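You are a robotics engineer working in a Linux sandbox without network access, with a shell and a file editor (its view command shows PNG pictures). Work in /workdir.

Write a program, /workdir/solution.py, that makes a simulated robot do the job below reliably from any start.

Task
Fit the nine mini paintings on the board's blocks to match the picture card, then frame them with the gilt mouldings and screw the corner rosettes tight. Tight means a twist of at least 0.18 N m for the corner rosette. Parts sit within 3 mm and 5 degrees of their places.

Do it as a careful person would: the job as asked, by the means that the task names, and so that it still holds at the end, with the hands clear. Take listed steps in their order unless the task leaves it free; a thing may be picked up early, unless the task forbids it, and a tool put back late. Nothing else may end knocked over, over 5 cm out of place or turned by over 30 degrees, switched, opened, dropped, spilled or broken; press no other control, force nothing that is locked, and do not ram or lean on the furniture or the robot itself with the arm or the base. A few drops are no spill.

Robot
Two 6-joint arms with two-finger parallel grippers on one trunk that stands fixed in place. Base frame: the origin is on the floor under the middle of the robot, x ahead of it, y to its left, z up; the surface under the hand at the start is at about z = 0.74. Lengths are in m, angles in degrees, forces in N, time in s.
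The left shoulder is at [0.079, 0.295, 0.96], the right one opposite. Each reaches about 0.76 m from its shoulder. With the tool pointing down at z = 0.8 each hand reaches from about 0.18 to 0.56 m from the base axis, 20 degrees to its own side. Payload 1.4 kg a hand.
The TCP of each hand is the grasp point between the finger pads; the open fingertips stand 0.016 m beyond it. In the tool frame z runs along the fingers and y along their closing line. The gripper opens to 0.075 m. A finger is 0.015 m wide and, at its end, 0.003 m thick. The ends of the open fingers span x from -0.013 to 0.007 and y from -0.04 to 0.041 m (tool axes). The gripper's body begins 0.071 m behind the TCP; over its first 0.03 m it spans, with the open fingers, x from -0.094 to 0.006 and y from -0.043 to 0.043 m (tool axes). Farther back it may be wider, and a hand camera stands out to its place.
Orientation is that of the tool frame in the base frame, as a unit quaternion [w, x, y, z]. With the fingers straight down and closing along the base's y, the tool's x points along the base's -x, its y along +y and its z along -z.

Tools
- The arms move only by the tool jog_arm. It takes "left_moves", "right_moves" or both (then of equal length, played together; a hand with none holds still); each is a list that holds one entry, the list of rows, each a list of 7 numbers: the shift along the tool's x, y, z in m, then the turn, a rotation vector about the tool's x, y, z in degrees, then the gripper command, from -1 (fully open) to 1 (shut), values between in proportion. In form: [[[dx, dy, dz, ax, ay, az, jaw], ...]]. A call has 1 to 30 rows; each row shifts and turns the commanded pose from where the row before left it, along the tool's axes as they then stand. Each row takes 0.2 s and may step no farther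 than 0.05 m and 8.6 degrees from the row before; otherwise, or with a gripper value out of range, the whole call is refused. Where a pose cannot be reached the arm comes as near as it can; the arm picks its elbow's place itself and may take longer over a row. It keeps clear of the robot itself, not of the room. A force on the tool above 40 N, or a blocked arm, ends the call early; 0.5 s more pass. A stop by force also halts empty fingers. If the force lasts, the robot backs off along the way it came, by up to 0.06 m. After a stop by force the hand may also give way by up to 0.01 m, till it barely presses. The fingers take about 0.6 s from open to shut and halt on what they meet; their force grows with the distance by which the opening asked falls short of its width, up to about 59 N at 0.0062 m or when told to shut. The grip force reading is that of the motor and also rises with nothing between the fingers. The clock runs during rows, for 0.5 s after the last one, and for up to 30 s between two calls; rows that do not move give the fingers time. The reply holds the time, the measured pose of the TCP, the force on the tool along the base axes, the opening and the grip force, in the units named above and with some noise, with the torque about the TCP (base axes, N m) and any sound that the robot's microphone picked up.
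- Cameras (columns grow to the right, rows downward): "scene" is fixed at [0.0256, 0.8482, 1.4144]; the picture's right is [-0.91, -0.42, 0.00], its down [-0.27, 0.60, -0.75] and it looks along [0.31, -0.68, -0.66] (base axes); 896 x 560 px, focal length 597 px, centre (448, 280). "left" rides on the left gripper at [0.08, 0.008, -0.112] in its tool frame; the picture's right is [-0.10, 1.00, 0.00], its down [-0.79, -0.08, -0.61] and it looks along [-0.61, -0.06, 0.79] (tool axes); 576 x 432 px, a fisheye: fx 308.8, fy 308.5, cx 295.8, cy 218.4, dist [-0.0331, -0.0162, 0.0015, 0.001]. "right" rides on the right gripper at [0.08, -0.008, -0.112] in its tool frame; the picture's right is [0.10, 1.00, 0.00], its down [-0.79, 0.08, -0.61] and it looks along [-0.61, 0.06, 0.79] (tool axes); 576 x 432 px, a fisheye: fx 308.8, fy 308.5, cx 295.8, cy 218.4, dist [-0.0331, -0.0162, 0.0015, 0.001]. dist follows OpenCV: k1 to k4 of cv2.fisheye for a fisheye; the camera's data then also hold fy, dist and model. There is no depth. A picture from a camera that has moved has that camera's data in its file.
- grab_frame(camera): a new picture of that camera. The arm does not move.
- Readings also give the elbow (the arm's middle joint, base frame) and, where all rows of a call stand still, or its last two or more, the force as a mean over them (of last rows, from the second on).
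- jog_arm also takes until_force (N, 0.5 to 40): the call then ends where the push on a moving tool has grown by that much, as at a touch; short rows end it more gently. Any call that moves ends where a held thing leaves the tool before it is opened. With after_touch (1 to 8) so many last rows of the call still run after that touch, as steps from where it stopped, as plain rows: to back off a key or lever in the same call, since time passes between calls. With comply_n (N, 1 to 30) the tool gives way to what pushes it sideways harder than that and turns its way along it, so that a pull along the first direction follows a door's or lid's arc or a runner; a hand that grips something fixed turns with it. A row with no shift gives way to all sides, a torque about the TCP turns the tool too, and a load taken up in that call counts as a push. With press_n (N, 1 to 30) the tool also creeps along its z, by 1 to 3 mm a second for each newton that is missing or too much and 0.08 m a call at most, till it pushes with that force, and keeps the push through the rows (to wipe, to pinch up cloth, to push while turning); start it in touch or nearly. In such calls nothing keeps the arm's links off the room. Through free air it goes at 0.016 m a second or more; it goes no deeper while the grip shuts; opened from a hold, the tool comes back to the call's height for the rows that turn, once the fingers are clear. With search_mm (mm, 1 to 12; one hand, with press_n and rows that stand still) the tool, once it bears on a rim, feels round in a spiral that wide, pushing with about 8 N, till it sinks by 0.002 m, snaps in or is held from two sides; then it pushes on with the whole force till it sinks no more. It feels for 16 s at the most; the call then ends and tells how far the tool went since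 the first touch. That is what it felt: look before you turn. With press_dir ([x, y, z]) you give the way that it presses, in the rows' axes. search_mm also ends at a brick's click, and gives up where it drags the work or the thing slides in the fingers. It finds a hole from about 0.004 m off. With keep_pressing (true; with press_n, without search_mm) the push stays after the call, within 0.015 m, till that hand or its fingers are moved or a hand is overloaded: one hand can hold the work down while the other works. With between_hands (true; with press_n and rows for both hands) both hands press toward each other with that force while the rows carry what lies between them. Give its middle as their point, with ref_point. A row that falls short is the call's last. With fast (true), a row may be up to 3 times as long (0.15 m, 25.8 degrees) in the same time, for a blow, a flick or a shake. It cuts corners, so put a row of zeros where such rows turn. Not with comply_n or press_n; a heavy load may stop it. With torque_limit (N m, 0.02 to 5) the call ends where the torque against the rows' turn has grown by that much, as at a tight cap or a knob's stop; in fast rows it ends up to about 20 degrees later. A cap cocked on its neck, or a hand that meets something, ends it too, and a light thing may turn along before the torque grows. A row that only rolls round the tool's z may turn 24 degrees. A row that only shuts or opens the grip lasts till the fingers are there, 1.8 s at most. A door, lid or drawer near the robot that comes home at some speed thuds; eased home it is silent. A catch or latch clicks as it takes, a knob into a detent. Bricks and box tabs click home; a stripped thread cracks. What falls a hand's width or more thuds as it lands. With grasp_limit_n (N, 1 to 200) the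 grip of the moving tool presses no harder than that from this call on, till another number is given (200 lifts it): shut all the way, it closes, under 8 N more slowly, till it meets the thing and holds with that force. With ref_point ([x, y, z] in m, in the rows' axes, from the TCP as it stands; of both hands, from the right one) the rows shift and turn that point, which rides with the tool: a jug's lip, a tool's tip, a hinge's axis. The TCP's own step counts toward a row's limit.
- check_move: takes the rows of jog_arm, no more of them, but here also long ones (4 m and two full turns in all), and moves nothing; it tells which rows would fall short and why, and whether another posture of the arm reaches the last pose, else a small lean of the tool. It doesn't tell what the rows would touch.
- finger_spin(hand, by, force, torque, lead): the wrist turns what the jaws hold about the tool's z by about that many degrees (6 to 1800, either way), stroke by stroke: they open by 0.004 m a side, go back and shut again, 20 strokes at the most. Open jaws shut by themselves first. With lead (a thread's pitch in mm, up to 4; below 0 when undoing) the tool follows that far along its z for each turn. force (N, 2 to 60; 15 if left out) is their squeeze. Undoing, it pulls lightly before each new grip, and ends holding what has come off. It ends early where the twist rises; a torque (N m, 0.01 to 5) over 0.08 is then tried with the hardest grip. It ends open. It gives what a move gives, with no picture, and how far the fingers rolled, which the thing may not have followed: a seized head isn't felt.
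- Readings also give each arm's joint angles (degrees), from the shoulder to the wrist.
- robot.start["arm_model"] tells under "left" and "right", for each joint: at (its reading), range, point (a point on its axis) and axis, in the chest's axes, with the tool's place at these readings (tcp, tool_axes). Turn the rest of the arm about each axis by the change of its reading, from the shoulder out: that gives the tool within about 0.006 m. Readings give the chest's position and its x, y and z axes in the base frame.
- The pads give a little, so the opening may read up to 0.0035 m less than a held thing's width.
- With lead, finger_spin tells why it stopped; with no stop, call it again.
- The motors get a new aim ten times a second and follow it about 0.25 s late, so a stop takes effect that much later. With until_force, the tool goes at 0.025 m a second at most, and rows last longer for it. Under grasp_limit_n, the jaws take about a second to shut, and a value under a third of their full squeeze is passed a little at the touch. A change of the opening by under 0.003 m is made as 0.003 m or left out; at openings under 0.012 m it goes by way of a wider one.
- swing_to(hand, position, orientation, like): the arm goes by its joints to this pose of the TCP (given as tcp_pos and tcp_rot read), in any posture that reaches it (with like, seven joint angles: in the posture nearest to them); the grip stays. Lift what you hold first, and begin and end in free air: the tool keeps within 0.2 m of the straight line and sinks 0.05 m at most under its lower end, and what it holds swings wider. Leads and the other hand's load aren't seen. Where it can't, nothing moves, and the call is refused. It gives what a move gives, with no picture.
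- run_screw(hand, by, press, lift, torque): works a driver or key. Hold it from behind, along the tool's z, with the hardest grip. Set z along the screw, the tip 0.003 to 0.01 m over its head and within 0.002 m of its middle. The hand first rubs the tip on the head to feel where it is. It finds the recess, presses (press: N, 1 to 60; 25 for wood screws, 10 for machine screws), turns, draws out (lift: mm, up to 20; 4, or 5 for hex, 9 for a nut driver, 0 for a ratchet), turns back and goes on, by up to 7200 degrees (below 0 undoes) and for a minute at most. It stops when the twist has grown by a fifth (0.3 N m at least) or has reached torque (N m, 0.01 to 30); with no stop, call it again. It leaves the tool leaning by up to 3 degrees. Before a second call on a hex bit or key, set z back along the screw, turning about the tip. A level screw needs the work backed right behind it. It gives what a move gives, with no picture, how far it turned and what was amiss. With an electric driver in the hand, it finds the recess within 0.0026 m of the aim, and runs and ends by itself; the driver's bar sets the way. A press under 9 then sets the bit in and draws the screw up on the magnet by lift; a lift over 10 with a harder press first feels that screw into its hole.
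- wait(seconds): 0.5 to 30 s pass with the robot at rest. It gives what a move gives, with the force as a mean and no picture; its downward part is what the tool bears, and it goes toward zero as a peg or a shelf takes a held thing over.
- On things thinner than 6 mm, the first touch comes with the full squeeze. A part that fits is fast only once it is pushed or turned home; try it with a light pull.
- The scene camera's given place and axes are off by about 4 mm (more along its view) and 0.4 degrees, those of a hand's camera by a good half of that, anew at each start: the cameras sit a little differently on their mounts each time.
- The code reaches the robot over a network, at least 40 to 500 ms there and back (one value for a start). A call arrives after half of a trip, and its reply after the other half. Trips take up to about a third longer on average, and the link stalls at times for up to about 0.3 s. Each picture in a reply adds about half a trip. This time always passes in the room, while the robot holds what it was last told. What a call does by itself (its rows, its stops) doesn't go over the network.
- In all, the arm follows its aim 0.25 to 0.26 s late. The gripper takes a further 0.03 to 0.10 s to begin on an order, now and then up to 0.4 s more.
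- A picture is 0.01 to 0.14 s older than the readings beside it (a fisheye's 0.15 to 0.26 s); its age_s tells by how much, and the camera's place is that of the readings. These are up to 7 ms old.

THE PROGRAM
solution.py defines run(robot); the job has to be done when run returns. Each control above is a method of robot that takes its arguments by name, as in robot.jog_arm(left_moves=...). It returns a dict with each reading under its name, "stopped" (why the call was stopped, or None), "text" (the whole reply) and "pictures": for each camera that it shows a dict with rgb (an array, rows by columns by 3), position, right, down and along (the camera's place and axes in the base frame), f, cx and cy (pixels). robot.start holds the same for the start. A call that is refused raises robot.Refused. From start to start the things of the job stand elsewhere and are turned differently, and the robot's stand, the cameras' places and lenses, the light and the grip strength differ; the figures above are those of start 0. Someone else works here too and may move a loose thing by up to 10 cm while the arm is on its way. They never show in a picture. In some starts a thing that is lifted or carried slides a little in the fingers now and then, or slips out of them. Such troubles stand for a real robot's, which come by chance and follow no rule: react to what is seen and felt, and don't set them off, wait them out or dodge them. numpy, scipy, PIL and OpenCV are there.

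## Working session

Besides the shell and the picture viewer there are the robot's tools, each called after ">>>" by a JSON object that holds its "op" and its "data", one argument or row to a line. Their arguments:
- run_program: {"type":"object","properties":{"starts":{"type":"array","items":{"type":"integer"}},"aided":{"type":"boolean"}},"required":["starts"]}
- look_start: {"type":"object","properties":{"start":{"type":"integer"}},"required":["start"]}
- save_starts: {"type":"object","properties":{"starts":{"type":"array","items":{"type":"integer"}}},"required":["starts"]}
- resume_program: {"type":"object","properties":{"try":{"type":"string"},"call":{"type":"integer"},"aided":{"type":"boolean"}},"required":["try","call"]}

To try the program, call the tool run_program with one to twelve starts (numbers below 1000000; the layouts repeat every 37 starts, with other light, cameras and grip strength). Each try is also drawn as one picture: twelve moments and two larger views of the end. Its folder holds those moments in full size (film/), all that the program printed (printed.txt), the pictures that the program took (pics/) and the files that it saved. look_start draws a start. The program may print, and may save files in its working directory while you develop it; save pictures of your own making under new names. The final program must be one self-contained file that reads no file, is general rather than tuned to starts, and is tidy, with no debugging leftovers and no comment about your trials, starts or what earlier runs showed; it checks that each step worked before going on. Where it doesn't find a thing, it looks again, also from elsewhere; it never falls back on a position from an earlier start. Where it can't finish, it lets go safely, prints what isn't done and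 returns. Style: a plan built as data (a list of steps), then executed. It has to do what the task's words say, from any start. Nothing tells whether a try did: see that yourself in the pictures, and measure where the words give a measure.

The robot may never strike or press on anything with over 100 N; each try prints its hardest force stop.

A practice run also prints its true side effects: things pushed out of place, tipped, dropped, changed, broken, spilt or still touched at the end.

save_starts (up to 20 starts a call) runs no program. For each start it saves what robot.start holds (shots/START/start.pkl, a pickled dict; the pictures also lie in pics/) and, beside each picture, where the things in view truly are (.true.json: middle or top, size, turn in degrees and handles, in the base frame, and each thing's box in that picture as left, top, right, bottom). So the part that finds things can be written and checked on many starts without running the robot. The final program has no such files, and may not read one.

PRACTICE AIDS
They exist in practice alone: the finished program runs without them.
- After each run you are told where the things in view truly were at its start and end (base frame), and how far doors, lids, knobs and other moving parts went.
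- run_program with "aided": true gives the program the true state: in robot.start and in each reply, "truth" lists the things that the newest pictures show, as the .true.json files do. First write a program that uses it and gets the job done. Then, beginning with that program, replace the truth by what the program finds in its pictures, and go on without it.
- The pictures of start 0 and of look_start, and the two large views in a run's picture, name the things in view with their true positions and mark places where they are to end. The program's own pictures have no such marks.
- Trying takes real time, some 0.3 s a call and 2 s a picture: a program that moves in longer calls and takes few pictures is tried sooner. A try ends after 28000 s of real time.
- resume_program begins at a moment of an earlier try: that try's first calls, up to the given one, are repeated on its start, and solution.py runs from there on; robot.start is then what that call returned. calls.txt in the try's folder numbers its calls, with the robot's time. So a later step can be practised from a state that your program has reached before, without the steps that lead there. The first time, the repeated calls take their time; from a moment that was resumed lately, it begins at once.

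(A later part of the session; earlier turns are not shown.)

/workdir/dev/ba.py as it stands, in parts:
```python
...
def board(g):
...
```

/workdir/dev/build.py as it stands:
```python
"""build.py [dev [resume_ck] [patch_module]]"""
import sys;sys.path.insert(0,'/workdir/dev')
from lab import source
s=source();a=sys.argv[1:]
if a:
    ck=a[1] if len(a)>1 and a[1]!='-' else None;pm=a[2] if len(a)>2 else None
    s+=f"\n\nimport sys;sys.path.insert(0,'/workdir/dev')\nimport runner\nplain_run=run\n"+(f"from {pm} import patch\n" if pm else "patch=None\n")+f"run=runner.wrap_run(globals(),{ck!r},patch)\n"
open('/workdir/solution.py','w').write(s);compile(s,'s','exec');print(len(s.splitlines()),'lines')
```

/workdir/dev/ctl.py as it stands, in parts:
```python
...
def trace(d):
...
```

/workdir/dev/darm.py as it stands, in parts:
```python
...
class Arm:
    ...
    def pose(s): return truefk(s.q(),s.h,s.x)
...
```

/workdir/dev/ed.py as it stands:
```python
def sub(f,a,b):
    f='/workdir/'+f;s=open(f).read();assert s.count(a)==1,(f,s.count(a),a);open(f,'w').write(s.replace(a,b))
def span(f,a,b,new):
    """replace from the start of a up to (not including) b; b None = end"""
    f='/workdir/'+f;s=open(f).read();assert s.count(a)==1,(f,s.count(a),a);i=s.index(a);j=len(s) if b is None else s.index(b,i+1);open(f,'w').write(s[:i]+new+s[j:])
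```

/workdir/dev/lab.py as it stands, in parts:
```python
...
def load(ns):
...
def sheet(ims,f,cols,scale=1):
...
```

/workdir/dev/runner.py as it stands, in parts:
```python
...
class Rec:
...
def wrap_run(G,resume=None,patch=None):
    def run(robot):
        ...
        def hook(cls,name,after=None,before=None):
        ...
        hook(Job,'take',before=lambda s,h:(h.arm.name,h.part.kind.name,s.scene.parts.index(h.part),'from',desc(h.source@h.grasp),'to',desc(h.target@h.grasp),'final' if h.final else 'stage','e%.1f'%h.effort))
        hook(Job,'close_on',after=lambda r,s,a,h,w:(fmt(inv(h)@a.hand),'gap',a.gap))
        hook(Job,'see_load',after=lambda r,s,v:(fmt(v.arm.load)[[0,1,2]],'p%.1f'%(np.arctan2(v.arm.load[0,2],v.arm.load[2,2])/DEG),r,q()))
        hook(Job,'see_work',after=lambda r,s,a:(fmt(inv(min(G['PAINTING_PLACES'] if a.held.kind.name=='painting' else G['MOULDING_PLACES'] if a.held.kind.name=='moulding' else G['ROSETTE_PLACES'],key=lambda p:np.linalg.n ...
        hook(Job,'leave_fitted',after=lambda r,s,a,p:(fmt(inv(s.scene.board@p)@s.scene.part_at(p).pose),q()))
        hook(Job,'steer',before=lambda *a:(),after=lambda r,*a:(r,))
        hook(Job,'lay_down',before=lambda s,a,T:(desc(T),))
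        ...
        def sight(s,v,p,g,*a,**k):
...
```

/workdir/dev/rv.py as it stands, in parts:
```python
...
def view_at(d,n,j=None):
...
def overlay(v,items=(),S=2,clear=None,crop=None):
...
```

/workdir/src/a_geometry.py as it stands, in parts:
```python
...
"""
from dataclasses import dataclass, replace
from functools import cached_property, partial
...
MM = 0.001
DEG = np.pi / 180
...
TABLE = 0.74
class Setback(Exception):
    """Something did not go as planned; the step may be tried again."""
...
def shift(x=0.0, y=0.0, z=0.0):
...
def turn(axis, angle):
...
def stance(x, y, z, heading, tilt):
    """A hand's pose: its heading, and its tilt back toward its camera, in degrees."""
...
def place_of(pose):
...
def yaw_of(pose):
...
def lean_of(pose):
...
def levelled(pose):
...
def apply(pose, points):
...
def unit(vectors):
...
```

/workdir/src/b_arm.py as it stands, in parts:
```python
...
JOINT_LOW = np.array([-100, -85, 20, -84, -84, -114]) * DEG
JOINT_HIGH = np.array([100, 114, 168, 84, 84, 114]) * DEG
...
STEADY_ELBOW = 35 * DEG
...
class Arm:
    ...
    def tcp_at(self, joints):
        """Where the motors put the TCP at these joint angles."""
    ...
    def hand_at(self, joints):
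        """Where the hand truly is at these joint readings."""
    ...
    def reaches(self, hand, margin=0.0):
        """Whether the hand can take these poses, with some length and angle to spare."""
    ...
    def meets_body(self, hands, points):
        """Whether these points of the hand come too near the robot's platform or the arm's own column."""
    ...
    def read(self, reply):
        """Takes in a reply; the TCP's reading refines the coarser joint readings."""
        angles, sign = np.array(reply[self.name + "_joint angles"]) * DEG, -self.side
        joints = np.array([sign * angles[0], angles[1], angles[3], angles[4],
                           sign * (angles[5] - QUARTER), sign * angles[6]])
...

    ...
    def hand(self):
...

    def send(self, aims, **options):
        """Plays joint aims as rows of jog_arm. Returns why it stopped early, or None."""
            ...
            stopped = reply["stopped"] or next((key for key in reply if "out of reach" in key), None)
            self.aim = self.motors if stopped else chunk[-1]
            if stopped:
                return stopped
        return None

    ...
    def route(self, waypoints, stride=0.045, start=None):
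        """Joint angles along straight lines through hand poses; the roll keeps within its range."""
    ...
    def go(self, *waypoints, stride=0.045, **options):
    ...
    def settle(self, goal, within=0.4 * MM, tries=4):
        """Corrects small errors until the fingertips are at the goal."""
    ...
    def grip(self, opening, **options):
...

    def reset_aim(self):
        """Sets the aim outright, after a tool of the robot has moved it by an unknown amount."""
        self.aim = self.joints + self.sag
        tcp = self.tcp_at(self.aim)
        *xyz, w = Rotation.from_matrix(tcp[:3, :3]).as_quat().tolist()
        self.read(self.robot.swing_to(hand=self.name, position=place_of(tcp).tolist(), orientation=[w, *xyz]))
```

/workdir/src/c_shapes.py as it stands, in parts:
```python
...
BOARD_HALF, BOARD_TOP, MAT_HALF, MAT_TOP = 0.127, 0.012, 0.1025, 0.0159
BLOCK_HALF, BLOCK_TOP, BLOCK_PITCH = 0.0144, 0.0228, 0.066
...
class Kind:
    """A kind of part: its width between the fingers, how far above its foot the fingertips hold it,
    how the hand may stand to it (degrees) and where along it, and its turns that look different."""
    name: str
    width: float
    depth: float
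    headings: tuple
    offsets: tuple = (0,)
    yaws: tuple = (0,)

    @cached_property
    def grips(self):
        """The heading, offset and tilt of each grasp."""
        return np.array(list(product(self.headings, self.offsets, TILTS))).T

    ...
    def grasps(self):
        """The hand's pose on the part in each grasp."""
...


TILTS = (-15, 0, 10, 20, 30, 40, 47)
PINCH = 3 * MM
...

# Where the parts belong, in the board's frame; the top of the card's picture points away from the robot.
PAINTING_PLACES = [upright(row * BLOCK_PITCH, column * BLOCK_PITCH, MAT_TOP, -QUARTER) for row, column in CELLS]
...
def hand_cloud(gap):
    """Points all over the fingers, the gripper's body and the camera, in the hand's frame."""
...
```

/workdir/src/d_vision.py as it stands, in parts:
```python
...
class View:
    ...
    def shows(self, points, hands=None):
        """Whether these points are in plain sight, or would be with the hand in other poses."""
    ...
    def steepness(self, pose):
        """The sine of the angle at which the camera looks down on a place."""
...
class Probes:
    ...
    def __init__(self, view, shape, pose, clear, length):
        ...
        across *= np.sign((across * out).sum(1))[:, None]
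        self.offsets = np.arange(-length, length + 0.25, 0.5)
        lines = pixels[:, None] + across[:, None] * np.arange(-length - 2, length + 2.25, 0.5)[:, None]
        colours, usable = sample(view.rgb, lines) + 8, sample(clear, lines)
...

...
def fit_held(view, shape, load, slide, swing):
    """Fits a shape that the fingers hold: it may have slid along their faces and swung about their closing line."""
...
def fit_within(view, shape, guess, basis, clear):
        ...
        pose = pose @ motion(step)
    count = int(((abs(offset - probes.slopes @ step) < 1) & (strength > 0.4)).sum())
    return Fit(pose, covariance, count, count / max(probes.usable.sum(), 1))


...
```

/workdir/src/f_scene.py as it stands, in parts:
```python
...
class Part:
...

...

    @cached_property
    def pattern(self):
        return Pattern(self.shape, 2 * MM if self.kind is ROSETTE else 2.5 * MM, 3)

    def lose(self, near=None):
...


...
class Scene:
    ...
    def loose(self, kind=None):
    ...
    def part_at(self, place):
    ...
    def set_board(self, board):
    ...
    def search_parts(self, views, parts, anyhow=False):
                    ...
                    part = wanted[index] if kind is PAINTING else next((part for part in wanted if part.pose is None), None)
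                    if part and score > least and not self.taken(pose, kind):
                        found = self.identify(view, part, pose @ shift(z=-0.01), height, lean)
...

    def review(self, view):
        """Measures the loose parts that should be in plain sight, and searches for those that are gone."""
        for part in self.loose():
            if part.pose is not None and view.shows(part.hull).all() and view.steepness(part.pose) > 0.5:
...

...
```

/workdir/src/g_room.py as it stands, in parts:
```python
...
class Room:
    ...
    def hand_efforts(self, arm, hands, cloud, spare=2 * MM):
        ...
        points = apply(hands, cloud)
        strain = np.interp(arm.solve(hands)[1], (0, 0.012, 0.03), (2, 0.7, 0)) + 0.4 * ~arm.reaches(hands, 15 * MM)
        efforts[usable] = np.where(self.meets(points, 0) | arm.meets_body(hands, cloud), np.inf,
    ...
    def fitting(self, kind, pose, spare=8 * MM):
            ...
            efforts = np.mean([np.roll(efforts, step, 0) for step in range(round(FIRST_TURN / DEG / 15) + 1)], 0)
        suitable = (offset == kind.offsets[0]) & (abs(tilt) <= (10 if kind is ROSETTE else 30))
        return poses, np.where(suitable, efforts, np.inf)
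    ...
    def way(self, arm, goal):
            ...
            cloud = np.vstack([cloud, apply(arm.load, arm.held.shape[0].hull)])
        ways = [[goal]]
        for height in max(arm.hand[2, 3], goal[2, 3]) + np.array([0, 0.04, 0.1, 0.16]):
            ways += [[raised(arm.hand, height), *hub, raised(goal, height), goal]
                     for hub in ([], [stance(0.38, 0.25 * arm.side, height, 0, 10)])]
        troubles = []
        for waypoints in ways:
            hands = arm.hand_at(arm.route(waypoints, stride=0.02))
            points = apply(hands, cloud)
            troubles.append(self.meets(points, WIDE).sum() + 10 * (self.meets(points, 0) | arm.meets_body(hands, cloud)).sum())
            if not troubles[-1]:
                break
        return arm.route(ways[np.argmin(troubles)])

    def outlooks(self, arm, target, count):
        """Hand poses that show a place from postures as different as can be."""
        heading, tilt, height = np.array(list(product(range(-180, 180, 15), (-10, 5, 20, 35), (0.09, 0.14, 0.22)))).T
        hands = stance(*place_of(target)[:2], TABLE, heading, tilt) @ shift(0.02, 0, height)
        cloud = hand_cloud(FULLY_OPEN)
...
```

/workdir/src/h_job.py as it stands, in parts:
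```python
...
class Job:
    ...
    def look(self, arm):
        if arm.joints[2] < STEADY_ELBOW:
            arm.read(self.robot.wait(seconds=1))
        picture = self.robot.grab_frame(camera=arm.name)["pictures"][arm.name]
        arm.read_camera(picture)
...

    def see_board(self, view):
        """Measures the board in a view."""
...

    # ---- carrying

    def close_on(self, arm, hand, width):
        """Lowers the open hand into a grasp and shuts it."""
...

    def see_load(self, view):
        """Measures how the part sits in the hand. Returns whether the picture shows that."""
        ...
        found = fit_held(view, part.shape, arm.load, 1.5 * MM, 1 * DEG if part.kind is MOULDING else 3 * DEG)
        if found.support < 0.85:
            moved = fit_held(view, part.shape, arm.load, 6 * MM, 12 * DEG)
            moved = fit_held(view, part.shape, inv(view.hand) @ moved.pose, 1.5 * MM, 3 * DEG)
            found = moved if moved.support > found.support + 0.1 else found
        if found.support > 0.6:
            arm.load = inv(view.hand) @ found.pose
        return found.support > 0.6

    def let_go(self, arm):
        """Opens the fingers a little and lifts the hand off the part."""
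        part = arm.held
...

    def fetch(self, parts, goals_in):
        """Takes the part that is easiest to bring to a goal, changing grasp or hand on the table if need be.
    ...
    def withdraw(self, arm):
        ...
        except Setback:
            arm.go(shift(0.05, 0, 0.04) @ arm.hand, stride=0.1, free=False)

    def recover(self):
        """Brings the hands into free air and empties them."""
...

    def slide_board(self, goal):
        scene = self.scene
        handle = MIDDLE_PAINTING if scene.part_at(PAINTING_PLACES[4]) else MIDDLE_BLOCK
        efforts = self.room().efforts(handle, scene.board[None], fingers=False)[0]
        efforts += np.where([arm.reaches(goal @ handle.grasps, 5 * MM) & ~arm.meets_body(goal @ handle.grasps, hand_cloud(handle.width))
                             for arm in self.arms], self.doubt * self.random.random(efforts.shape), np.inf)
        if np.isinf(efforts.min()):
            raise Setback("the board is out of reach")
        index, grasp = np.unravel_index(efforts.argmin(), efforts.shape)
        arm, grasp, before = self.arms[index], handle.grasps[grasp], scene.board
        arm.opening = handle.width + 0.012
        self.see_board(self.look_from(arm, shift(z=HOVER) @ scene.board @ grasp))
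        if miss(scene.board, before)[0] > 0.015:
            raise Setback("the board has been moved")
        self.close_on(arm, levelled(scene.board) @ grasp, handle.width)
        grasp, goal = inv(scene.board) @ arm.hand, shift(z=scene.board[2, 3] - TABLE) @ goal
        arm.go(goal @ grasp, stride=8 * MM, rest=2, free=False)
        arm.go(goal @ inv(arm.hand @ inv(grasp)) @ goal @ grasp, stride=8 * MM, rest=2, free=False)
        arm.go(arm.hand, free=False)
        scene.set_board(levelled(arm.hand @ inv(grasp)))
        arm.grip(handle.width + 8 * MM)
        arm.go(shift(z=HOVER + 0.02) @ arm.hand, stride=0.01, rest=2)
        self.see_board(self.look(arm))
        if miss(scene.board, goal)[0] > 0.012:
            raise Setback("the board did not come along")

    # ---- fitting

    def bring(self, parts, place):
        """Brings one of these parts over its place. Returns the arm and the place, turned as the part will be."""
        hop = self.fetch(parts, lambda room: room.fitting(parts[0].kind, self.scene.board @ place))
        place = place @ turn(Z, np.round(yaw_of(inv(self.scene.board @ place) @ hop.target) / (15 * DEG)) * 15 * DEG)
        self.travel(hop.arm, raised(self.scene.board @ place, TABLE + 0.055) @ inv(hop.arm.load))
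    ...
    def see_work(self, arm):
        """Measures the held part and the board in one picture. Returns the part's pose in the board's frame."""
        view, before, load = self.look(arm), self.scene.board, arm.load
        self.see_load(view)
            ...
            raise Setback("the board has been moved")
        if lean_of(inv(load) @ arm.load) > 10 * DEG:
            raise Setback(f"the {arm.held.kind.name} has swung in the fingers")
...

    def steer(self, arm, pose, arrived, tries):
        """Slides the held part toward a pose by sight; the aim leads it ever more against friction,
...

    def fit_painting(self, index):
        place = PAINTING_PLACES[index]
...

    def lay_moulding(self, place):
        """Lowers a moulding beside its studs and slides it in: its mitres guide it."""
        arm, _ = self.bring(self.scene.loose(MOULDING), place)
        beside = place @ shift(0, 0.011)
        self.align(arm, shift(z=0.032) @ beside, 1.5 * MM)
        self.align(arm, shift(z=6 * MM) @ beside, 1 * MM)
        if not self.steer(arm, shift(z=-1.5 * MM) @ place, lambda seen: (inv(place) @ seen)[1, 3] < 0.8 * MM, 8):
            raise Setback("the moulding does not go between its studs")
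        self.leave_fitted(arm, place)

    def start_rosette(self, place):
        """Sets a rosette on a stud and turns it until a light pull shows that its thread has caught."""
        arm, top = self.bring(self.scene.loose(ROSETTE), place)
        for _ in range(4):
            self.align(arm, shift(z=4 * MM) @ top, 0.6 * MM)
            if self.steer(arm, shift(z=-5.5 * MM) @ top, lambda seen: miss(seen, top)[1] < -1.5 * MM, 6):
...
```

```bash
cd /workdir; cp -r src tmp/src_ctx4; python - <<'E'
import sys;sys.path.insert(0,'dev')
from ed import *
sub('src/a_geometry.py','from dataclasses import','from contextlib import suppress\nfrom dataclasses import')
# arm
sub('src/b_arm.py','''        angles, sign = np.array(reply[self.name + "_joint angles"]) * DEG, -self.side
''','''        self.posture = list(reply[self.name + "_joint angles"])
        angles, sign = np.array(self.posture) * DEG, -self.side
''')
sub('src/b_arm.py','''            self.aim = self.motors if stopped else chunk[-1]
            if stopped:
                return stopped
''','''            self.aim = chunk[-1]
            if stopped:
                self.pause(0.5)
                self.aim = self.motors
                return stopped
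''')
sub('src/b_arm.py','''    def send(self, aims''','''    def pause(self, seconds):
        self.read(self.robot.wait(seconds=seconds))

    def send(self, aims''')
span('src/b_arm.py','    def reset_aim(self):',None,'''    def reset_aim(self):
        """Sets the aim outright: a stop or a tool of the robot moves it by an unknown amount."""
        aim = self.joints + self.sag
        tcp = self.tcp_at(aim)
        *xyz, w = Rotation.from_matrix(tcp[:3, :3]).as_quat().tolist()
        with suppress(self.robot.Refused):
            self.read(self.robot.swing_to(hand=self.name, position=place_of(tcp).tolist(), orientation=[w, *xyz], like=self.posture))
            self.aim = aim
''')
# shapes
span('src/c_shapes.py','''    """A kind of part: its width''','    @cached_property\n    def grips','''    """A kind of part: its width between the fingers, how far above its foot the fingertips hold it,
    the hand's greatest tilt when fitting it, how the hand may stand to it (degrees) and where along it,
    and its turns that look different."""
    name: str
    width: float
    depth: float
    most_tilt: float
    headings: tuple
    offsets: tuple = (0,)
    yaws: tuple = (0,)

''')
span('src/c_shapes.py','TILTS = (','# Where the parts belong','''TILTS = (-25, -15, 0, 10, 20, 30, 40, 47)
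PINCH = 3 * MM
PAINTING = Kind("painting", 0.05, 3 * MM, 20, (0, 90, 180, 270), yaws=tuple(range(0, 360, 15)))
MOULDING = Kind("moulding", 0.024, 7 * MM, 30, (0, 180), (-0.055, 0, 0.055), tuple(range(0, 180, 4)))
ROSETTE = Kind("rosette", 0.032, 2.5 * MM, 10, (0,))
MIDDLE_BLOCK = replace(PAINTING, name="board", width=2 * BLOCK_HALF, depth=MAT_TOP + 2 * MM)
MIDDLE_PAINTING = replace(PAINTING, name="board", depth=MAT_TOP + 4 * MM)

''')
# vision
sub('src/d_vision.py','''        self.offsets = np.arange(-length, length + 0.25, 0.5)
''','''        self.tolerance = np.hypot(1, 0.5 * MM * (across * out).sum(1) / 1e-4)
        self.offsets = np.arange(-length, length + 0.25, 0.5)
''')
sub('src/d_vision.py','(abs(offset - probes.slopes @ step) < 1)','(abs(offset - probes.slopes @ step) < probes.tolerance)')
# room
sub('src/g_room.py','(0, 0.012, 0.03), (2, 0.7, 0))','(0, 0.012, 0.02, 0.03), (3, 1.6, 0.5, 0))')
sub('src/g_room.py','(abs(tilt) <= (10 if kind is ROSETTE else 30))','(abs(tilt) <= kind.most_tilt)')
span('src/g_room.py','        ways = [[goal]]','    def outlooks','''        ways = [[goal]]
        for height in min(arm.hand[2, 3], goal[2, 3]) + np.array([0.03, 0.07, 0.12, 0.2, 0.28]):
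            ways += [[raised(arm.hand, height), *hub, raised(goal, height), goal]
                     for hub in ([], [stance(0.38, 0.25 * arm.side, height, 0, 10)])]
        troubles = []
        for waypoints in ways:
            joints = arm.route(waypoints, stride=0.02)
            hands = arm.hand_at(joints)
            points = apply(hands, cloud)
            cramped = (np.minimum(joints - JOINT_LOW, JOINT_HIGH - joints) < 0).any(1)
            troubles.append((self.meets(points, WIDE) + 3 * cramped + 10 * (self.meets(points, 0) | arm.meets_body(hands, cloud))).sum())
            if not troubles[-1]:
                break
        path = np.vstack([arm.joints, arm.route(ways[np.argmin(troubles)])])
        return np.vstack([path[1:-1], path[-2] + np.outer((0.5, 0.8, 0.94, 1), path[-1] - path[-2])])

''')
# scene
sub('src/f_scene.py','''        """Measures the loose parts that should be in plain sight, and searches for those that are gone."""
''','''        """Measures the board and the loose parts that should be in plain sight, and searches for those that are gone."""
        if view.shows(place_of(self.board)[None]).all() and view.steepness(self.board) > 0.5:
            self.sight_board(view, 6 * MM)
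''')
sub('src/f_scene.py','''                    if part and score > least and not self.taken(pose, kind):''','''                    if part and score > least and not self.taken(pose, kind) and (anyhow or not self.over_board(pose)):''')
E
grep -n "robot.wait" src/*.py
```

```text
src/b_arm.py:117:        self.read(self.robot.wait(seconds=seconds))
src/h_job.py:42:            arm.read(self.robot.wait(seconds=1))
src/h_job.py:215:            arm.read(self.robot.wait(seconds=0.5))
```

```bash
cd /workdir; python - <<'E'
import sys;sys.path.insert(0,'dev')
from ed import *
sub('src/g_room.py','''cramped = (np.minimum(joints - JOINT_LOW, JOINT_HIGH - joints) < 0).any(1)''','''cramped = ((joints < JOINT_LOW) | (joints > JOINT_HIGH)).any(1) | (joints[:, 2] < 28 * DEG)''')
sub('src/h_job.py','''        if arm.joints[2] < STEADY_ELBOW:
            arm.read(self.robot.wait(seconds=1))
''','''        if arm.joints[2] < STEADY_ELBOW + 20 * DEG:
            arm.pause(1)
''')
span('src/h_job.py','    def close_on(self','    def see_load','''    def lower(self, arm, hand, within):
        """Lowers the hand gently to a pose. Returns whether it came near enough in height."""
        for extra in (0, 3 * MM):
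            arm.go(shift(z=-extra) @ hand, stride=5 * MM, rest=2, free=False)
            if miss(arm.hand, hand)[1] < within:
                return True
        return False

    def grasp(self, arm, hand, width, locate):
        """Goes down into a grasp and shuts the hand; on the way, locate(view) tells the grasp's pose anew."""
        arm.opening = width + 0.014
        hand = locate(self.look_from(arm, shift(z=HOVER) @ hand))
        arm.go(shift(z=0.02) @ hand, stride=0.015)
        arm.settle(shift(z=0.02) @ hand, 1.5 * MM, 3)
        hand = locate(self.look(arm))
        arm.settle(shift(z=0.02) @ hand, 1.5 * MM, 3)
        if not self.lower(arm, hand, 4 * MM):
            raise Setback("the fingers met something")
        arm.settle(hand, 1.2 * MM, 3)
        arm.grip(0)
        if abs(arm.gap - width + 1 * MM) > 2.5 * MM:
            raise Setback("the fingers did not close on the part")

    def see_part(self, view, part):
        """Measures a loose part anew, and searches the view for it if it has been moved."""
        guess = part.pose
        flat = guess[2, 3] < TABLE + 6 * MM and lean_of(guess) < 3 * DEG
        found = self.scene.sight(view, part, levelled(guess) if flat else guess, 7 * MM, 3 * MM, (1 if flat else 3) * DEG)
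        if found:
            part.pose = levelled(found.pose) if flat else found.pose
        else:
            part.lose()
            self.scene.review(view)
        if part.pose is not None and part.kind is ROSETTE:
            part.pose = part.pose @ turn(Z, yaw_of(guess) - yaw_of(part.pose))
        if part.pose is None or miss(part.pose, guess)[0] > 0.02 or miss(part.pose, guess)[2] > 12 * DEG:
            raise Setback(f"the {part.kind.name} is not where it was")

    def take(self, hop):
        arm, part, width = hop.arm, hop.part, hop.part.kind.width

        def locate(view):
            self.see_part(view, part)
            hand, room = part.pose @ hop.grasp, self.room(part)
            if not arm.reaches(hand, -3 * MM):
                raise Setback(f"the {part.kind.name} lies out of this grasp's reach")
            arm.opening = width + next((play for play in (0.014, 0.009)
                                        if not room.meets(apply(hand, hand_cloud(width + play + 2 * MM)), 0)), 0.006)
            return hand

        part.pose = part.pose @ turn(Z, yaw_of(hop.source) - yaw_of(part.pose))
        self.grasp(arm, hop.source @ hop.grasp, width, locate)
        arm.held, arm.load = part, inv(arm.hand) @ part.pose
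        part.lose()
        arm.go(shift(z=HOVER) @ arm.hand, stride=0.015, rest=2)
        self.see_load(self.look(arm))

''')
span('src/h_job.py','        if found.support < 0.85:','    def let_go','''        if found.support < 0.85:
            moved = fit_held(view, part.shape, arm.load, 6 * MM, 12 * DEG)
            moved = fit_held(view, part.shape, inv(view.hand) @ moved.pose, 1.5 * MM, 3 * DEG)
            found = moved if moved.support > max(0.85, found.support + 0.1) else found
        seen = found.support > (0.8 if part.kind is MOULDING else 0.65)
        if seen:
            arm.load = inv(view.hand) @ found.pose
        return seen

''')
span('src/h_job.py','    def let_go','    def fetch','''    def let_go(self, arm, aside=np.eye(4)):
        """Opens the fingers a little and lifts the hand off the part, with some shift aside."""
        part = arm.held
        part.pose, arm.held = arm.hand @ arm.load, None
        arm.go(arm.hand, free=False)
        arm.grip(part.kind.width + 7 * MM)
        arm.go(aside @ shift(z=0.015) @ arm.hand, stride=5 * MM, rest=0, free=False)
        arm.go(shift(z=HOVER - 0.01) @ arm.hand, stride=0.015, rest=2)

    def lay_down(self, arm, spot):
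        self.see_load(self.look_from(arm, shift(z=HOVER) @ spot @ inv(arm.load)))
        hand = spot @ inv(arm.load)
        arm.go(shift(z=0.015) @ hand, stride=0.015)
        if not self.lower(arm, shift(z=-2 * MM) @ hand, 7 * MM):
            raise Setback("the spot on the table is not free")
        self.let_go(arm)

''')
sub('src/h_job.py','''            arm.go(shift(0.05, 0, 0.04) @ arm.hand, stride=0.1, free=False)
''','''            arm.go(shift(0.05, 0, 0.04) @ arm.hand, stride=0.1, free=False)
        arm.reset_aim()
''')
sub('src/h_job.py','arm.read(self.robot.wait(seconds=0.5))','arm.pause(0.5)')
span('src/h_job.py','    def slide_board','    # ---- fitting','''    def slide_board(self, goal):
        """Slides the board by its middle, with the fingers closing along the way if they can."""
        scene = self.scene
        handle = MIDDLE_PAINTING if scene.part_at(PAINTING_PLACES[4]) else MIDDLE_BLOCK
        efforts = self.room().efforts(handle, scene.board[None], fingers=False)[0]
        efforts += abs((scene.board @ handle.grasps)[:, :3, X] @ unit(place_of(goal) - place_of(scene.board)))
        efforts += np.where([arm.reaches(goal @ handle.grasps, 5 * MM) & ~arm.meets_body(goal @ handle.grasps, hand_cloud(handle.width))
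                             for arm in self.arms], self.doubt * self.random.random(efforts.shape), np.inf)
        if np.isinf(efforts.min()):
            raise Setback("the board is out of reach")
        index, grasp = np.unravel_index(efforts.argmin(), efforts.shape)
        arm, grasp = self.arms[index], handle.grasps[grasp]

        def locate(view):
            self.see_board(view, 0.02)
            return levelled(scene.board) @ grasp

        self.grasp(arm, scene.board @ grasp, handle.width, locate)
        grasp, goal = inv(scene.board) @ arm.hand, shift(z=scene.board[2, 3] - TABLE) @ goal
        try:
            arm.go(shift(z=-5 * MM) @ arm.hand, shift(z=-5 * MM) @ goal @ grasp, stride=8 * MM, rest=2, free=False)
            arm.go(shift(z=-3 * MM) @ goal @ inv(arm.hand @ inv(grasp)) @ goal @ grasp, stride=8 * MM, rest=2, free=False)
            arm.go(arm.hand, free=False)
        finally:
            scene.set_board(levelled(arm.hand @ inv(grasp)))
        arm.grip(handle.width + 8 * MM)
        arm.go(shift(z=HOVER + 0.02) @ arm.hand, stride=0.01, rest=2)
        self.see_board(self.look(arm))
        if miss(scene.board, goal)[0] > 0.012:
            raise Setback("the board did not come along")

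''')
span('src/h_job.py','    def see_board','    # ---- carrying','''    def see_board(self, view, within=np.inf):
        """Measures the board in a view; it has to lie within some distance of where it was."""
        before = self.scene.board
        if not (self.scene.sight_board(view) or self.scene.search_board(view)):
            raise Setback("the board is not where it was")
        if miss(self.scene.board, before)[0] > within:
            raise Setback("the board has been moved")

''')
span('src/h_job.py','        view, before, load = self.look(arm)','        if lean_of(inv(load)','''        view, load = self.look(arm), arm.load
        self.see_load(view)
        self.see_board(view, 0.03)
''')
span('src/h_job.py','    def steer(','    def fit_painting','''    def steer(self, arm, pose, arrived, tries, level=False):
        """Slides the held part toward a pose by sight; the aim leads it ever more against friction (in height
        too, if it is to keep level), and hunts about if that does not do. Returns whether it has arrived."""
        lead = np.zeros(3)
        for count in range(tries):
            hunt = self.random.normal(0, 1.2 * MM, 3) * (count > 2)
            arm.go(self.hand_for(arm, pose @ shift(*(lead + hunt) * (1, 1, level))), stride=4 * MM, rest=2, free=False)
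            seen = self.see_work(arm)
            if arrived(seen):
                return True
            lead = np.clip(lead - place_of(inv(pose) @ seen), -7 * MM, 7 * MM)
        return False

    def leave_fitted(self, arm, place, aside=np.eye(4)):
        """Lets go of a part and makes sure that it sits in its place."""
        part = arm.held
        self.let_go(arm, aside)
        view = self.look(arm)
        self.see_board(view)
        found = self.scene.sight(view, part, self.scene.board @ place, 2 * MM, 2 * MM, 1.5 * DEG)
        if not found:
            part.lose()
            raise Setback(f"the {part.kind.name} is not where it was put")
        part.pose = found.pose
        aside, above, angle = miss(inv(self.scene.board) @ part.pose, place)
        if aside > 2.2 * MM or above > 2.5 * MM or angle > 3 * DEG:
            raise Setback(f"the {part.kind.name} does not sit in its place")
        part.place = place

''')
span('src/h_job.py','    def lay_moulding','    def start_rosette','''    def lay_moulding(self, place):
        """Lowers a moulding beside its studs and slides it in: its mitres guide it."""
        def is_in(seen):
            return (inv(place) @ seen)[1, 3] < 0.8 * MM

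        arm, _ = self.bring(self.scene.loose(MOULDING), place)
        beside = place @ shift(0, 0.011)
        self.align(arm, shift(z=0.032) @ beside, 1.5 * MM)
        self.align(arm, shift(z=5 * MM) @ beside, 1 * MM)
        if not (self.steer(arm, place @ shift(0, -0.5 * MM, 2 * MM), is_in, 8, level=True)
                and self.steer(arm, place @ shift(0, -1 * MM, -3 * MM), is_in, 4)):
            raise Setback("the moulding does not go between its studs")
        self.leave_fitted(arm, place, shift(*(self.scene.board @ place)[:3, Y] * -1.5 * MM))

''')
sub('dev/runner.py',"hook(Job,'close_on',after=lambda r,s,a,h,w:(fmt(inv(h)@a.hand),'gap',a.gap))","hook(Job,'lower',after=lambda r,s,a,h,w:(fmt(inv(h)@a.hand),r));hook(Job,'grasp',after=lambda r,s,a,h,w,l:('gap',a.gap))")
sub('dev/runner.py',"after=lambda r,s,a,p:(fmt(inv(s.scene.board@p)","after=lambda r,s,a,p,*x:(fmt(inv(s.scene.board@p)")
sub('dev/runner.py',"hook(Job,'steer',before=lambda *a:(),after=lambda r,*a:(r,))","hook(Job,'steer',before=lambda *a,**k:(),after=lambda r,*a,**k:(r,))")
E
python dev/build.py dev /workdir/runs/019_start9/ck/417.pkl; cd dev; python t12.py 2>&1 | tail -9
```

```text
1637 lines
22 missing [] 0.9 29.3
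0:8/-2/-4 1:4/1/-1 2:5/-1/-1 3:12/-0/-1 4:10/1/-1 5:7/3/-0 6:12/1/-0 7:5/0/-1 8:11/-2/-1 9:3/-2/-2 12:8/-4/-2 11:6/-3/-1 10:7/1/-1 14:8/-0/-0 13:7/-1/0
32 missing [] 0.8 25.4
0:1/-0/-1 1:2/1/-1 2:1/0/0 3:2/-0/-0 4:2/1/0 5:2/1/-0 6:3/2/0 7:1/-1/-0 8:3/-2/0 12:1/-1/-0 10:3/2/-0 9:2/-1/0 11:2/-2/-0 13:1/-1/0 14:1/-1/-0
23 missing [] 0.8 28.9
0:2/-1/-2 1:4/-0/0 2:2/-0/1 3:5/-1/1 4:5/1/-0 5:4/1/0 6:4/0/0 7:4/-3/-0 8:2/-1/1 12:6/-3/1 10:3/2/0 9:2/1/0 11:3/-2/0 14:7/-1/0 15:7/-1/0
12 missing [] 1.0 39.1
0:2/-2/0 1:1/0/0 2:2/1/-0 3:4/-0/0 4:3/1/-0 5:1/-1/0 6:3/-0/1 7:1/0/0 8:5/-5/0 9:2/1/-0 11:12/-2/1 10:1/-1/0 12:19/-3/1 16:1/-1/0 15:1/-1/0
```

```bash
cd /workdir; tail -5 solution.py; wc -l solution.py; grep -n "def " src/h_job.py | tr -s ' ' | cut -c1-70 | head -60
```

```text
import sys;sys.path.insert(0,'/workdir/dev')
import runner
plain_run=run
patch=None
run=runner.wrap_run(globals(),'/workdir/runs/019_start9/ck/417.pkl',patch)
1637 solution.py
9:def mirrored(arm, x, y, z, heading, tilt):
13:def miss(pose, place):
22: def __init__(self, robot):
27: def room(self, without=None):
32: def park(self, arm):
36: def travel(self, arm, goal):
40: def look(self, arm):
47: def look_from(self, arm, hand):
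51: def nearest_arm(self, pose):
54: def get_to_know(self, arm):
68: def survey(self):
83: def read_card(self, views):
97: def find(self, part):
111: def see_board(self, view, within=np.inf):
121: def lower(self, arm, hand, within):
129: def grasp(self, arm, hand, width, locate):
144: def see_part(self, view, part):
159: def take(self, hop):
162: def locate(view):
178: def see_load(self, view):
193: def let_go(self, arm, aside=np.eye(4)):
202: def lay_down(self, arm, spot):
210: def fetch(self, parts, goals_in):
231: def withdraw(self, arm):
239: def recover(self):
259: def find_lost(self):
262: def put_aside(self, part, keep_clear=0):
267: def clear_board(self):
272: def board_suits(self):
275: def pull_board(self):
285: def slide_board(self, goal):
298: def locate(view):
318: def bring(self, parts, place):
326: def see_work(self, arm):
335: def hand_for(self, arm, pose):
339: def align(self, arm, pose, within):
348: def steer(self, arm, pose, arrived, tries, level=False):
361: def leave_fitted(self, arm, place, aside=np.eye(4)):
377: def fit_painting(self, index):
386: def lay_moulding(self, place):
388: def is_in(seen):
400: def start_rosette(self, place):
```

>>> {"op": "resume_program", "data": {
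  "try": "runs/019_start9",
  "call": 417,
  "aided": true
}}

```text
start 9: the program crashed; ended at 515 s after 0 calls; force stops 0; side effects: none; picture: runs/020_start9/film.png
truly, at the start (base frame, m): mounting board middle [0.449, -0.011, 0.757], turned -91.0 degrees; mini painting middle [0.576, 0.299, 0.746], turned -34.0 degrees; mini painting middle [0.382, 0.293, 0.746], turned 3.0 degrees; mini painting middle [0.438, 0.479, 0.746], turned -87.0 degrees; mini painting middle [0.661, 0.288, 0.746], turned 3.0 degrees; mini painting middle [0.481, 0.346, 0.746], turned -46.0 degrees; mini painting middle [0.647, 0.014, 0.746], turned 53.0 degrees; mini painting middle [0.65, 0.412, 0.746], turned 102.0 degrees; mini painting middle [0.527, 0.186, 0.746], turned 73.0 degrees; mini painting middle [0.614, 0.179, 0.746], turned -19.0 degrees; gilt moulding middle [0.503, -0.201, 0.747], turned 0.0 degrees; gilt moulding middle [0.468, -0.254, 0.747], turned 178.0 degrees; gilt moulding middle [0.515, -0.308, 0.747], turned 177.0 degrees; gilt moulding middle [0.469, -0.362, 0.747], turned 1.0 degrees; corner rosette middle [0.365, -0.459, 0.746], turned -125.0 degrees; corner rosette middle [0.469, -0.43, 0.746], turned 6.0 degrees
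truly, at the end (base frame, m): mounting board middle [0.407, -0.02, 0.757], turned -89.0 degrees; mini painting middle [0.472, 0.046, 0.762], turned -89.0 degrees; mini painting middle [0.473, -0.02, 0.762], turned -89.0 degrees; mini painting middle [0.474, -0.085, 0.762], turned -89.0 degrees; mini painting middle [0.406, 0.046, 0.762], turned -89.0 degrees; mini painting middle [0.407, -0.02, 0.762], turned -89.0 degrees; mini painting middle [0.408, -0.086, 0.762], turned -89.0 degrees; mini painting middle [0.341, 0.045, 0.762], turned -89.0 degrees; mini painting middle [0.341, -0.022, 0.762], turned -89.0 degrees; mini painting middle [0.342, -0.088, 0.762], turned -89.0 degrees; gilt moulding middle [0.503, -0.201, 0.747], turned 0.0 degrees; gilt moulding middle [0.468, -0.254, 0.747], turned 178.0 degrees; gilt moulding middle [0.515, -0.308, 0.747], turned 177.0 degrees; gilt moulding middle [0.469, -0.362, 0.747], turned 1.0 degrees; corner rosette middle [0.365, -0.459, 0.746], turned -125.0 degrees; corner rosette middle [0.469, -0.43, 0.746], turned 6.0 degrees
Traceback (most recent call last):
  File "/workdir/dev/runner.py", line 66, in run
    job=Job(R)
  File "solution.py", line 1171, in __init__
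    self.arms = [Arm(robot, "left"), Arm(robot, "right")]
                                     ~~~^^^^^^^^^^^^^^^^
  File "solution.py", line 139, in __init__
    self.given_mount = inv(self.tcp_at(self.motors) @ TCP_TO_HAND) @ camera_pose(robot.start["pictures"][name])
                                                                                 ~~~~~~~~~~~~~~~~~~~~~~~^^^^^^
KeyError: 'right'
```

```bash
cd /workdir; python - <<'E'
import sys;sys.path.insert(0,'dev')
from ed import *
sub('dev/runner.py',"        job=Job(R)\n","        if resume: R.start=pickle.load(open('/workdir/shots/0/start.pkl','rb'))\n        job=Job(R)\n")
E
```

```text
(no output)
```

>>> {"op": "resume_program", "data": {
  "try": "runs/019_start9",
  "call": 417,
  "aided": true
}}

```text
start 9: the program ran to its end; ended at 716 s after 161 calls; force stops 0; side effects: none; picture: runs/021_start9/film.png
truly, at the start (base frame, m): mounting board middle [0.449, -0.011, 0.757], turned -91.0 degrees; mini painting middle [0.576, 0.299, 0.746], turned -34.0 degrees; mini painting middle [0.382, 0.293, 0.746], turned 3.0 degrees; mini painting middle [0.438, 0.479, 0.746], turned -87.0 degrees; mini painting middle [0.661, 0.288, 0.746], turned 3.0 degrees; mini painting middle [0.481, 0.346, 0.746], turned -46.0 degrees; mini painting middle [0.647, 0.014, 0.746], turned 53.0 degrees; mini painting middle [0.65, 0.412, 0.746], turned 102.0 degrees; mini painting middle [0.527, 0.186, 0.746], turned 73.0 degrees; mini painting middle [0.614, 0.179, 0.746], turned -19.0 degrees; gilt moulding middle [0.503, -0.201, 0.747], turned 0.0 degrees; gilt moulding middle [0.468, -0.254, 0.747], turned 178.0 degrees; gilt moulding middle [0.515, -0.308, 0.747], turned 177.0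 degrees; gilt moulding middle [0.469, -0.362, 0.747], turned 1.0 degrees; corner rosette middle [0.365, -0.459, 0.746], turned -125.0 degrees; corner rosette middle [0.469, -0.43, 0.746], turned 6.0 degrees
truly, at the end (base frame, m): mounting board middle [0.407, -0.021, 0.757], turned -89.0 degrees; mini painting middle [0.472, 0.046, 0.762], turned -89.0 degrees; mini painting middle [0.473, -0.02, 0.762], turned -89.0 degrees; mini painting middle [0.473, -0.085, 0.762], turned -89.0 degrees; mini painting middle [0.406, 0.045, 0.762], turned -89.0 degrees; mini painting middle [0.407, -0.02, 0.762], turned -89.0 degrees; mini painting middle [0.408, -0.086, 0.762], turned -89.0 degrees; mini painting middle [0.341, 0.045, 0.762], turned -89.0 degrees; mini painting middle [0.341, -0.022, 0.762], turned -89.0 degrees; mini painting middle [0.342, -0.088, 0.762], turned -89.0 degrees; gilt moulding middle [0.503, -0.201, 0.747], turned 0.0 degrees; gilt moulding middle [0.468, -0.254, 0.747], turned 178.0 degrees; gilt moulding middle [0.406, 0.094, 0.759], turned -179.0 degrees; gilt moulding middle [0.528, -0.552, 0.747], turned 1.0 degrees; corner rosette middle [0.365, -0.459, 0.746], turned -125.0 degrees; corner rosette middle [0.469, -0.43, 0.746], turned 6.0 degrees
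lay moulding 1: the moulding does not go between its studs
lay moulding 2: the moulding is not where it was put
clear the board: no grasp leads the moulding to its place
clear the board: no grasp leads the moulding to its place
clear the board: no grasp leads the moulding to its place
clear the board: no grasp leads the moulding to its place
clear the board: no grasp leads the moulding to its place
clear the board: no grasp leads the moulding to its place
clear the board: no grasp leads the moulding to its place
clear the board: no grasp leads the moulding to its place
Not done: clear the board; lay moulding 1; lay moulding 2; lay moulding 3; lay moulding 4; start rosette 1; start rosette 2; start rosette 3; start rosette 4
```

```bash
cd /workdir; cat > dev/tr.sh <<'E'
#!/bin/bash
# tr.sh RUN FROM TO : compact trace
awk -v a=${2:-0} -v b=${3:-99999} '$1>=a && $1<=b' /workdir/runs/$1/trace.txt | sed -E 's/^ *([0-9]+) +[0-9.]+ /\1/; s/ +/ /g; s/\[ /[/g; s/ \]/]/g; s/ real [0-9]+ cpu [0-9]+//' | cut -c1-${4:-150}
E
chmod +x dev/tr.sh; dev/tr.sh 021_start9 417 525
```

```text
417 ===== lay moulding 1
417 take right moulding 13 from (0.422 -0.363 0.745 h1 t20) to (0.510 -0.072 0.760 h91 t20) final e0.2
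420 sight moulding OK [7.9 -0.8 1.9 -0. -0. 0.2] n157 s0.91
423 sight moulding OK [1. 0.1 0.2 0. 0.3 -0.1] n163 s0.94
425 lower [0.2 1. -0.4 0. -0.1 0.2] True
426 grasp gap 0.0231
428 see_load [48.8 -0.1 -24.8] p20.3 True n86 s0.90
431 see_load [48.8 -0.1 -24.8] p20.3 False n72 s0.78
431 see_work [1.2 -0.4 44.3 -0.1 -0.8 -0.4] board [396. -18.4 739.9 1.4] n979 s0.84 F [-2.1 -1.4 -0.9]
437 see_load [48.8 -0.1 -24.8] p20.3 False n43 s0.44
437 see_work [0.9 10.1 27.7 -0.1 -0.1 0.] board [395.9 -18.2 740.1 1.4] n880 s0.85 F [1.2 0.8 -0.3]
442 see_load [48.8 -0.1 -24.8] p20.3 False n58 s0.60
442 see_work [-0.9 11.3 32.7 0.3 0.1 0.1] board [396. -18. 740.3 1.4] n923 s0.84 F [1.7 -0.2 -1.1]
448 see_load [48.8 -0.1 -24.8] p20.3 False n28 s0.29
448 see_work [-2.2 8.8 3.9 0.1 0.3 -0.1] board [396.8 -20.7 741. 1.6] n764 s0.83 F [-0.7 -0.8 0.1]
454 see_load [48.8 -0.1 -24.8] p20.3 False n45 s0.43
454 see_work [-0.3 9.5 3. -0.1 -0.1 0.] board [397.6 -21.2 741.5 1.5] n770 s0.84 F [0.3 -0.6 -1.3]
457 see_load [48.8 -0.1 -24.8] p20.3 False n37 s0.38
457 see_work [-0.7 12. 5.8 0.1 0. -0.1] board [397.6 -21.3 740.7 1.5] n774 s0.83 F [-1.6 0.2 -0.5]
457 steer
459 see_load [48.8 -0.1 -24.8] p20.3 False n44 s0.43
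459 see_work [-0.5 8.4 1.2 1.7 0.8 0.] board [396.5 -20.2 741.6 1.6] n728 s0.82 F [2. 1.2 -1.]
461 see_load [48.8 -0.1 -24.8] p20.3 False n36 s0.38
461 see_work [-5.1 2.6 6.2 2.8 1.2 0.7] board [396.5 -20.8 741.2 1.6] n727 s0.81 F [2.7 1. -0.4]
463 see_load [48.8 -0.1 -24.8] p20.3 False n40 s0.43
463 see_work [-4.6 3.1 2.8 3. 1.6 0.8] board [396.2 -22.4 740.9 1.5] n700 s0.79 F [1.6 1.9 -0.2]
465 see_load [48.8 -0.1 -24.8] p20.3 False n44 s0.46
465 see_work [-4.6 3. 3.5 2.6 1.9 0.8] board [396.9 -22.2 740.6 1.5] n711 s0.81 F [0.8 1.7 1.1]
467 see_load [48.8 -0.1 -24.8] p20.3 False n43 s0.45
467 see_work [-4.3 3.3 5.1 3.4 2.3 0.9] board [396.6 -22.4 740.9 1.5] n714 s0.80 F [3.4 2.9 0.1]
469 see_load [48.8 -0.1 -24.8] p20.3 False n39 s0.41
469 see_work [-3.5 3.7 5. 3.1 2.2 1.1] board [396.6 -22.2 740.4 1.5] n721 s0.81 F [0.7 2.3 0.2]
471 see_load [48.8 -0.1 -24.8] p20.3 False n44 s0.45
471 see_work [-3.4 3.9 3.7 2.7 2. 0.9] board [396.9 -22.1 740.2 1.5] n721 s0.82 F [0.1 0.2 1.7]
473 see_load [48.8 -0.1 -24.8] p20.3 False n48 s0.48
473 see_work [-2.7 4.5 4.5 3.4 2.1 0.9] board [396.3 -21.6 739.9 1.4] n764 s0.87 F [2. 2. 3.3]
473 steer False
473 SETBACK Setback('the moulding does not go between its studs')
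473 ===== recover
480 see_load [48.8 -0.1 -24.8] p20.3 False n67 s0.71
480 lay_down (0.528 -0.552 0.740 h-179 t0)
482 see_load [48.7 0.2 -24.7] p20.6 True n95 s0.89
484 lower [1.5 -0.4 4.6 -0. -0. -0.1] True
488 ===== lay moulding 2
488 take right moulding 9 from (0.452 -0.304 0.746 h-3 t10) to (0.339 0.092 0.760 h1 t10) final e0.0
490 sight moulding OK [1.5 -0.4 -0.5 -0. 0.4 0.] n162 s0.93
493 sight moulding OK [0.2 -0.1 0.4 -0.1 0.2 -0.] n157 s0.96
494 lower [-2.3 -0.2 -0.8 -0.3 0.5 -0.1] True
497 grasp gap 0.0231
499 see_load [51.9 -0. -16.4] p10.5 True n71 s0.96
501 see_load [51.9 -0. -16.4] p10.5 False n57 s0.75
501 see_work [-1.4 -3. 44.2 0.1 0.2 0.4] board [395.7 -19.7 739.1 1.2] n1147 s0.98 F [-0.2 -1.6 -1.3]
507 see_load [51.9 -0. -16.4] p10.5 False n56 s0.75
507 see_work [0.6 11.6 32.9 0.2 -0.2 0.1] board [396. -19.5 739.6 1.1] n1080 s0.91 F [1.4 0.7 -0.5]
509 see_load [51.9 -0. -16.4] p10.5 False n61 s0.79
509 see_work [-0.2 9.9 4.5 -0.3 0.2 -0.1] board [395.6 -19.7 739.1 1.] n888 s0.89 F [-0.8 0.5 -0.1]
509 steer
511 see_load [51.8 -0.3 -16.7] p10.5 True n61 s0.78
511 see_work [-0.1 2. -1.5 0.2 0.2 -0.3] board [396.2 -19.8 740. 1.] n805 s0.86 F [1.5 1.7 -0.4]
513 see_load [51.8 -0.3 -16.7] p10.5 False n59 s0.77
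513 see_work [1. -0.6 1.4 0.2 -0.4 -0.2] board [396. -19.8 740.4 1.] n811 s0.88 F [1.1 1.7 -0.5]
513 steer True
513 steer
515 see_load [51.9 -0.3 -16.9] p10.6 True n62 s0.79
515 see_work [1.1 -0.5 -1.1 0. -0.1 -0.2] board [395.9 -19.9 739.5 1.] n806 s0.87 F [-1.5 -1. 0.6]
515 steer True
520 sight moulding FAIL [0.7 -0.5 0.1 0.1 -0.2 -0.4] n101 s0.58
520 SETBACK Setback('the moulding is not where it was put')
520 ===== recover
```

```bash
cd /workdir/dev; python rv.py 021_start9 457,459,461,473,515,520 3 1.1
```

```text
(no output)
```

View /workdir/tmp/a.png

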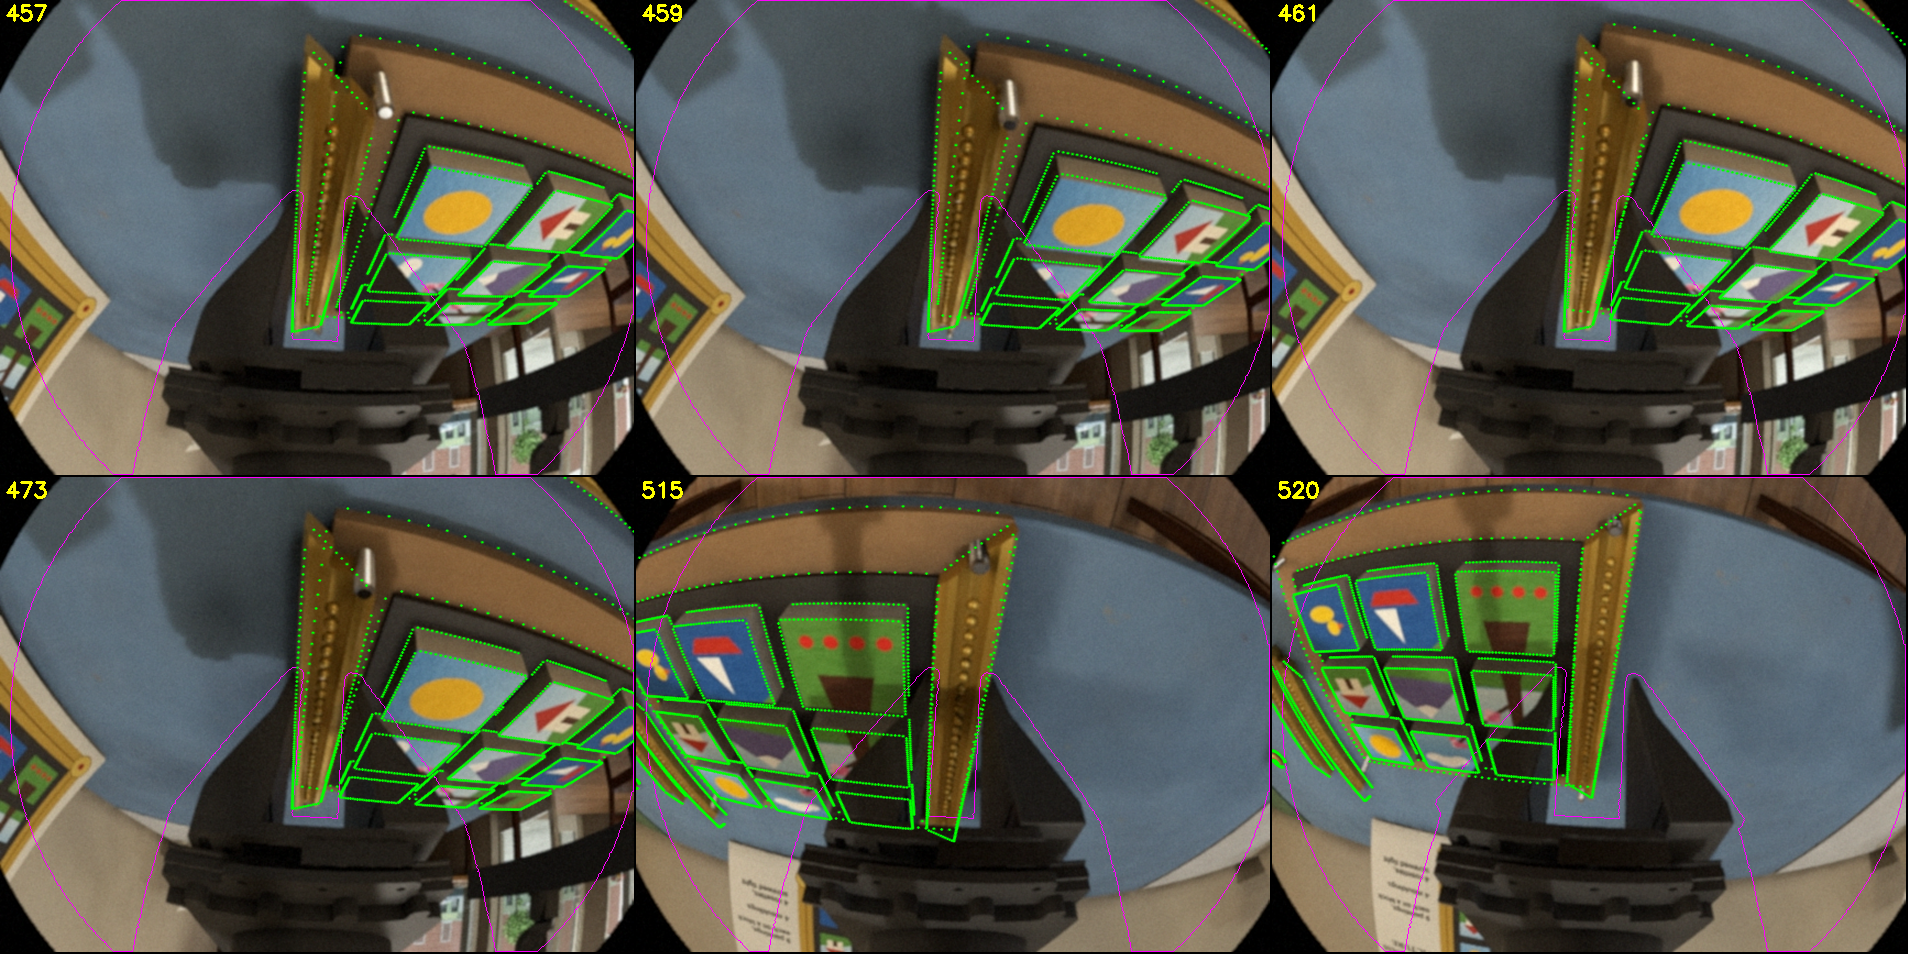

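```bash
cd /workdir/dev; cat > t25.py <<'E'
from rv import *
ims=[]
for n in (428,457,461,473):
    j,v=view_at('021_start9',n);a=v.arm;T=v.hand@a.load
    for e,h in ((-.115,50),(.115,22)):
        if (inv(v.hand)@T)[0,0]<0: e=-e
        im=overlay(v,[(a.held.shape,T)],200/h,crop=(apply(T,[(e,0,.008)])[0],h));ims.append(im)
sheet(ims[::2]+ims[1::2],'../tmp/a.png',4)
E
python t25.py
```

```text
(no output)
```

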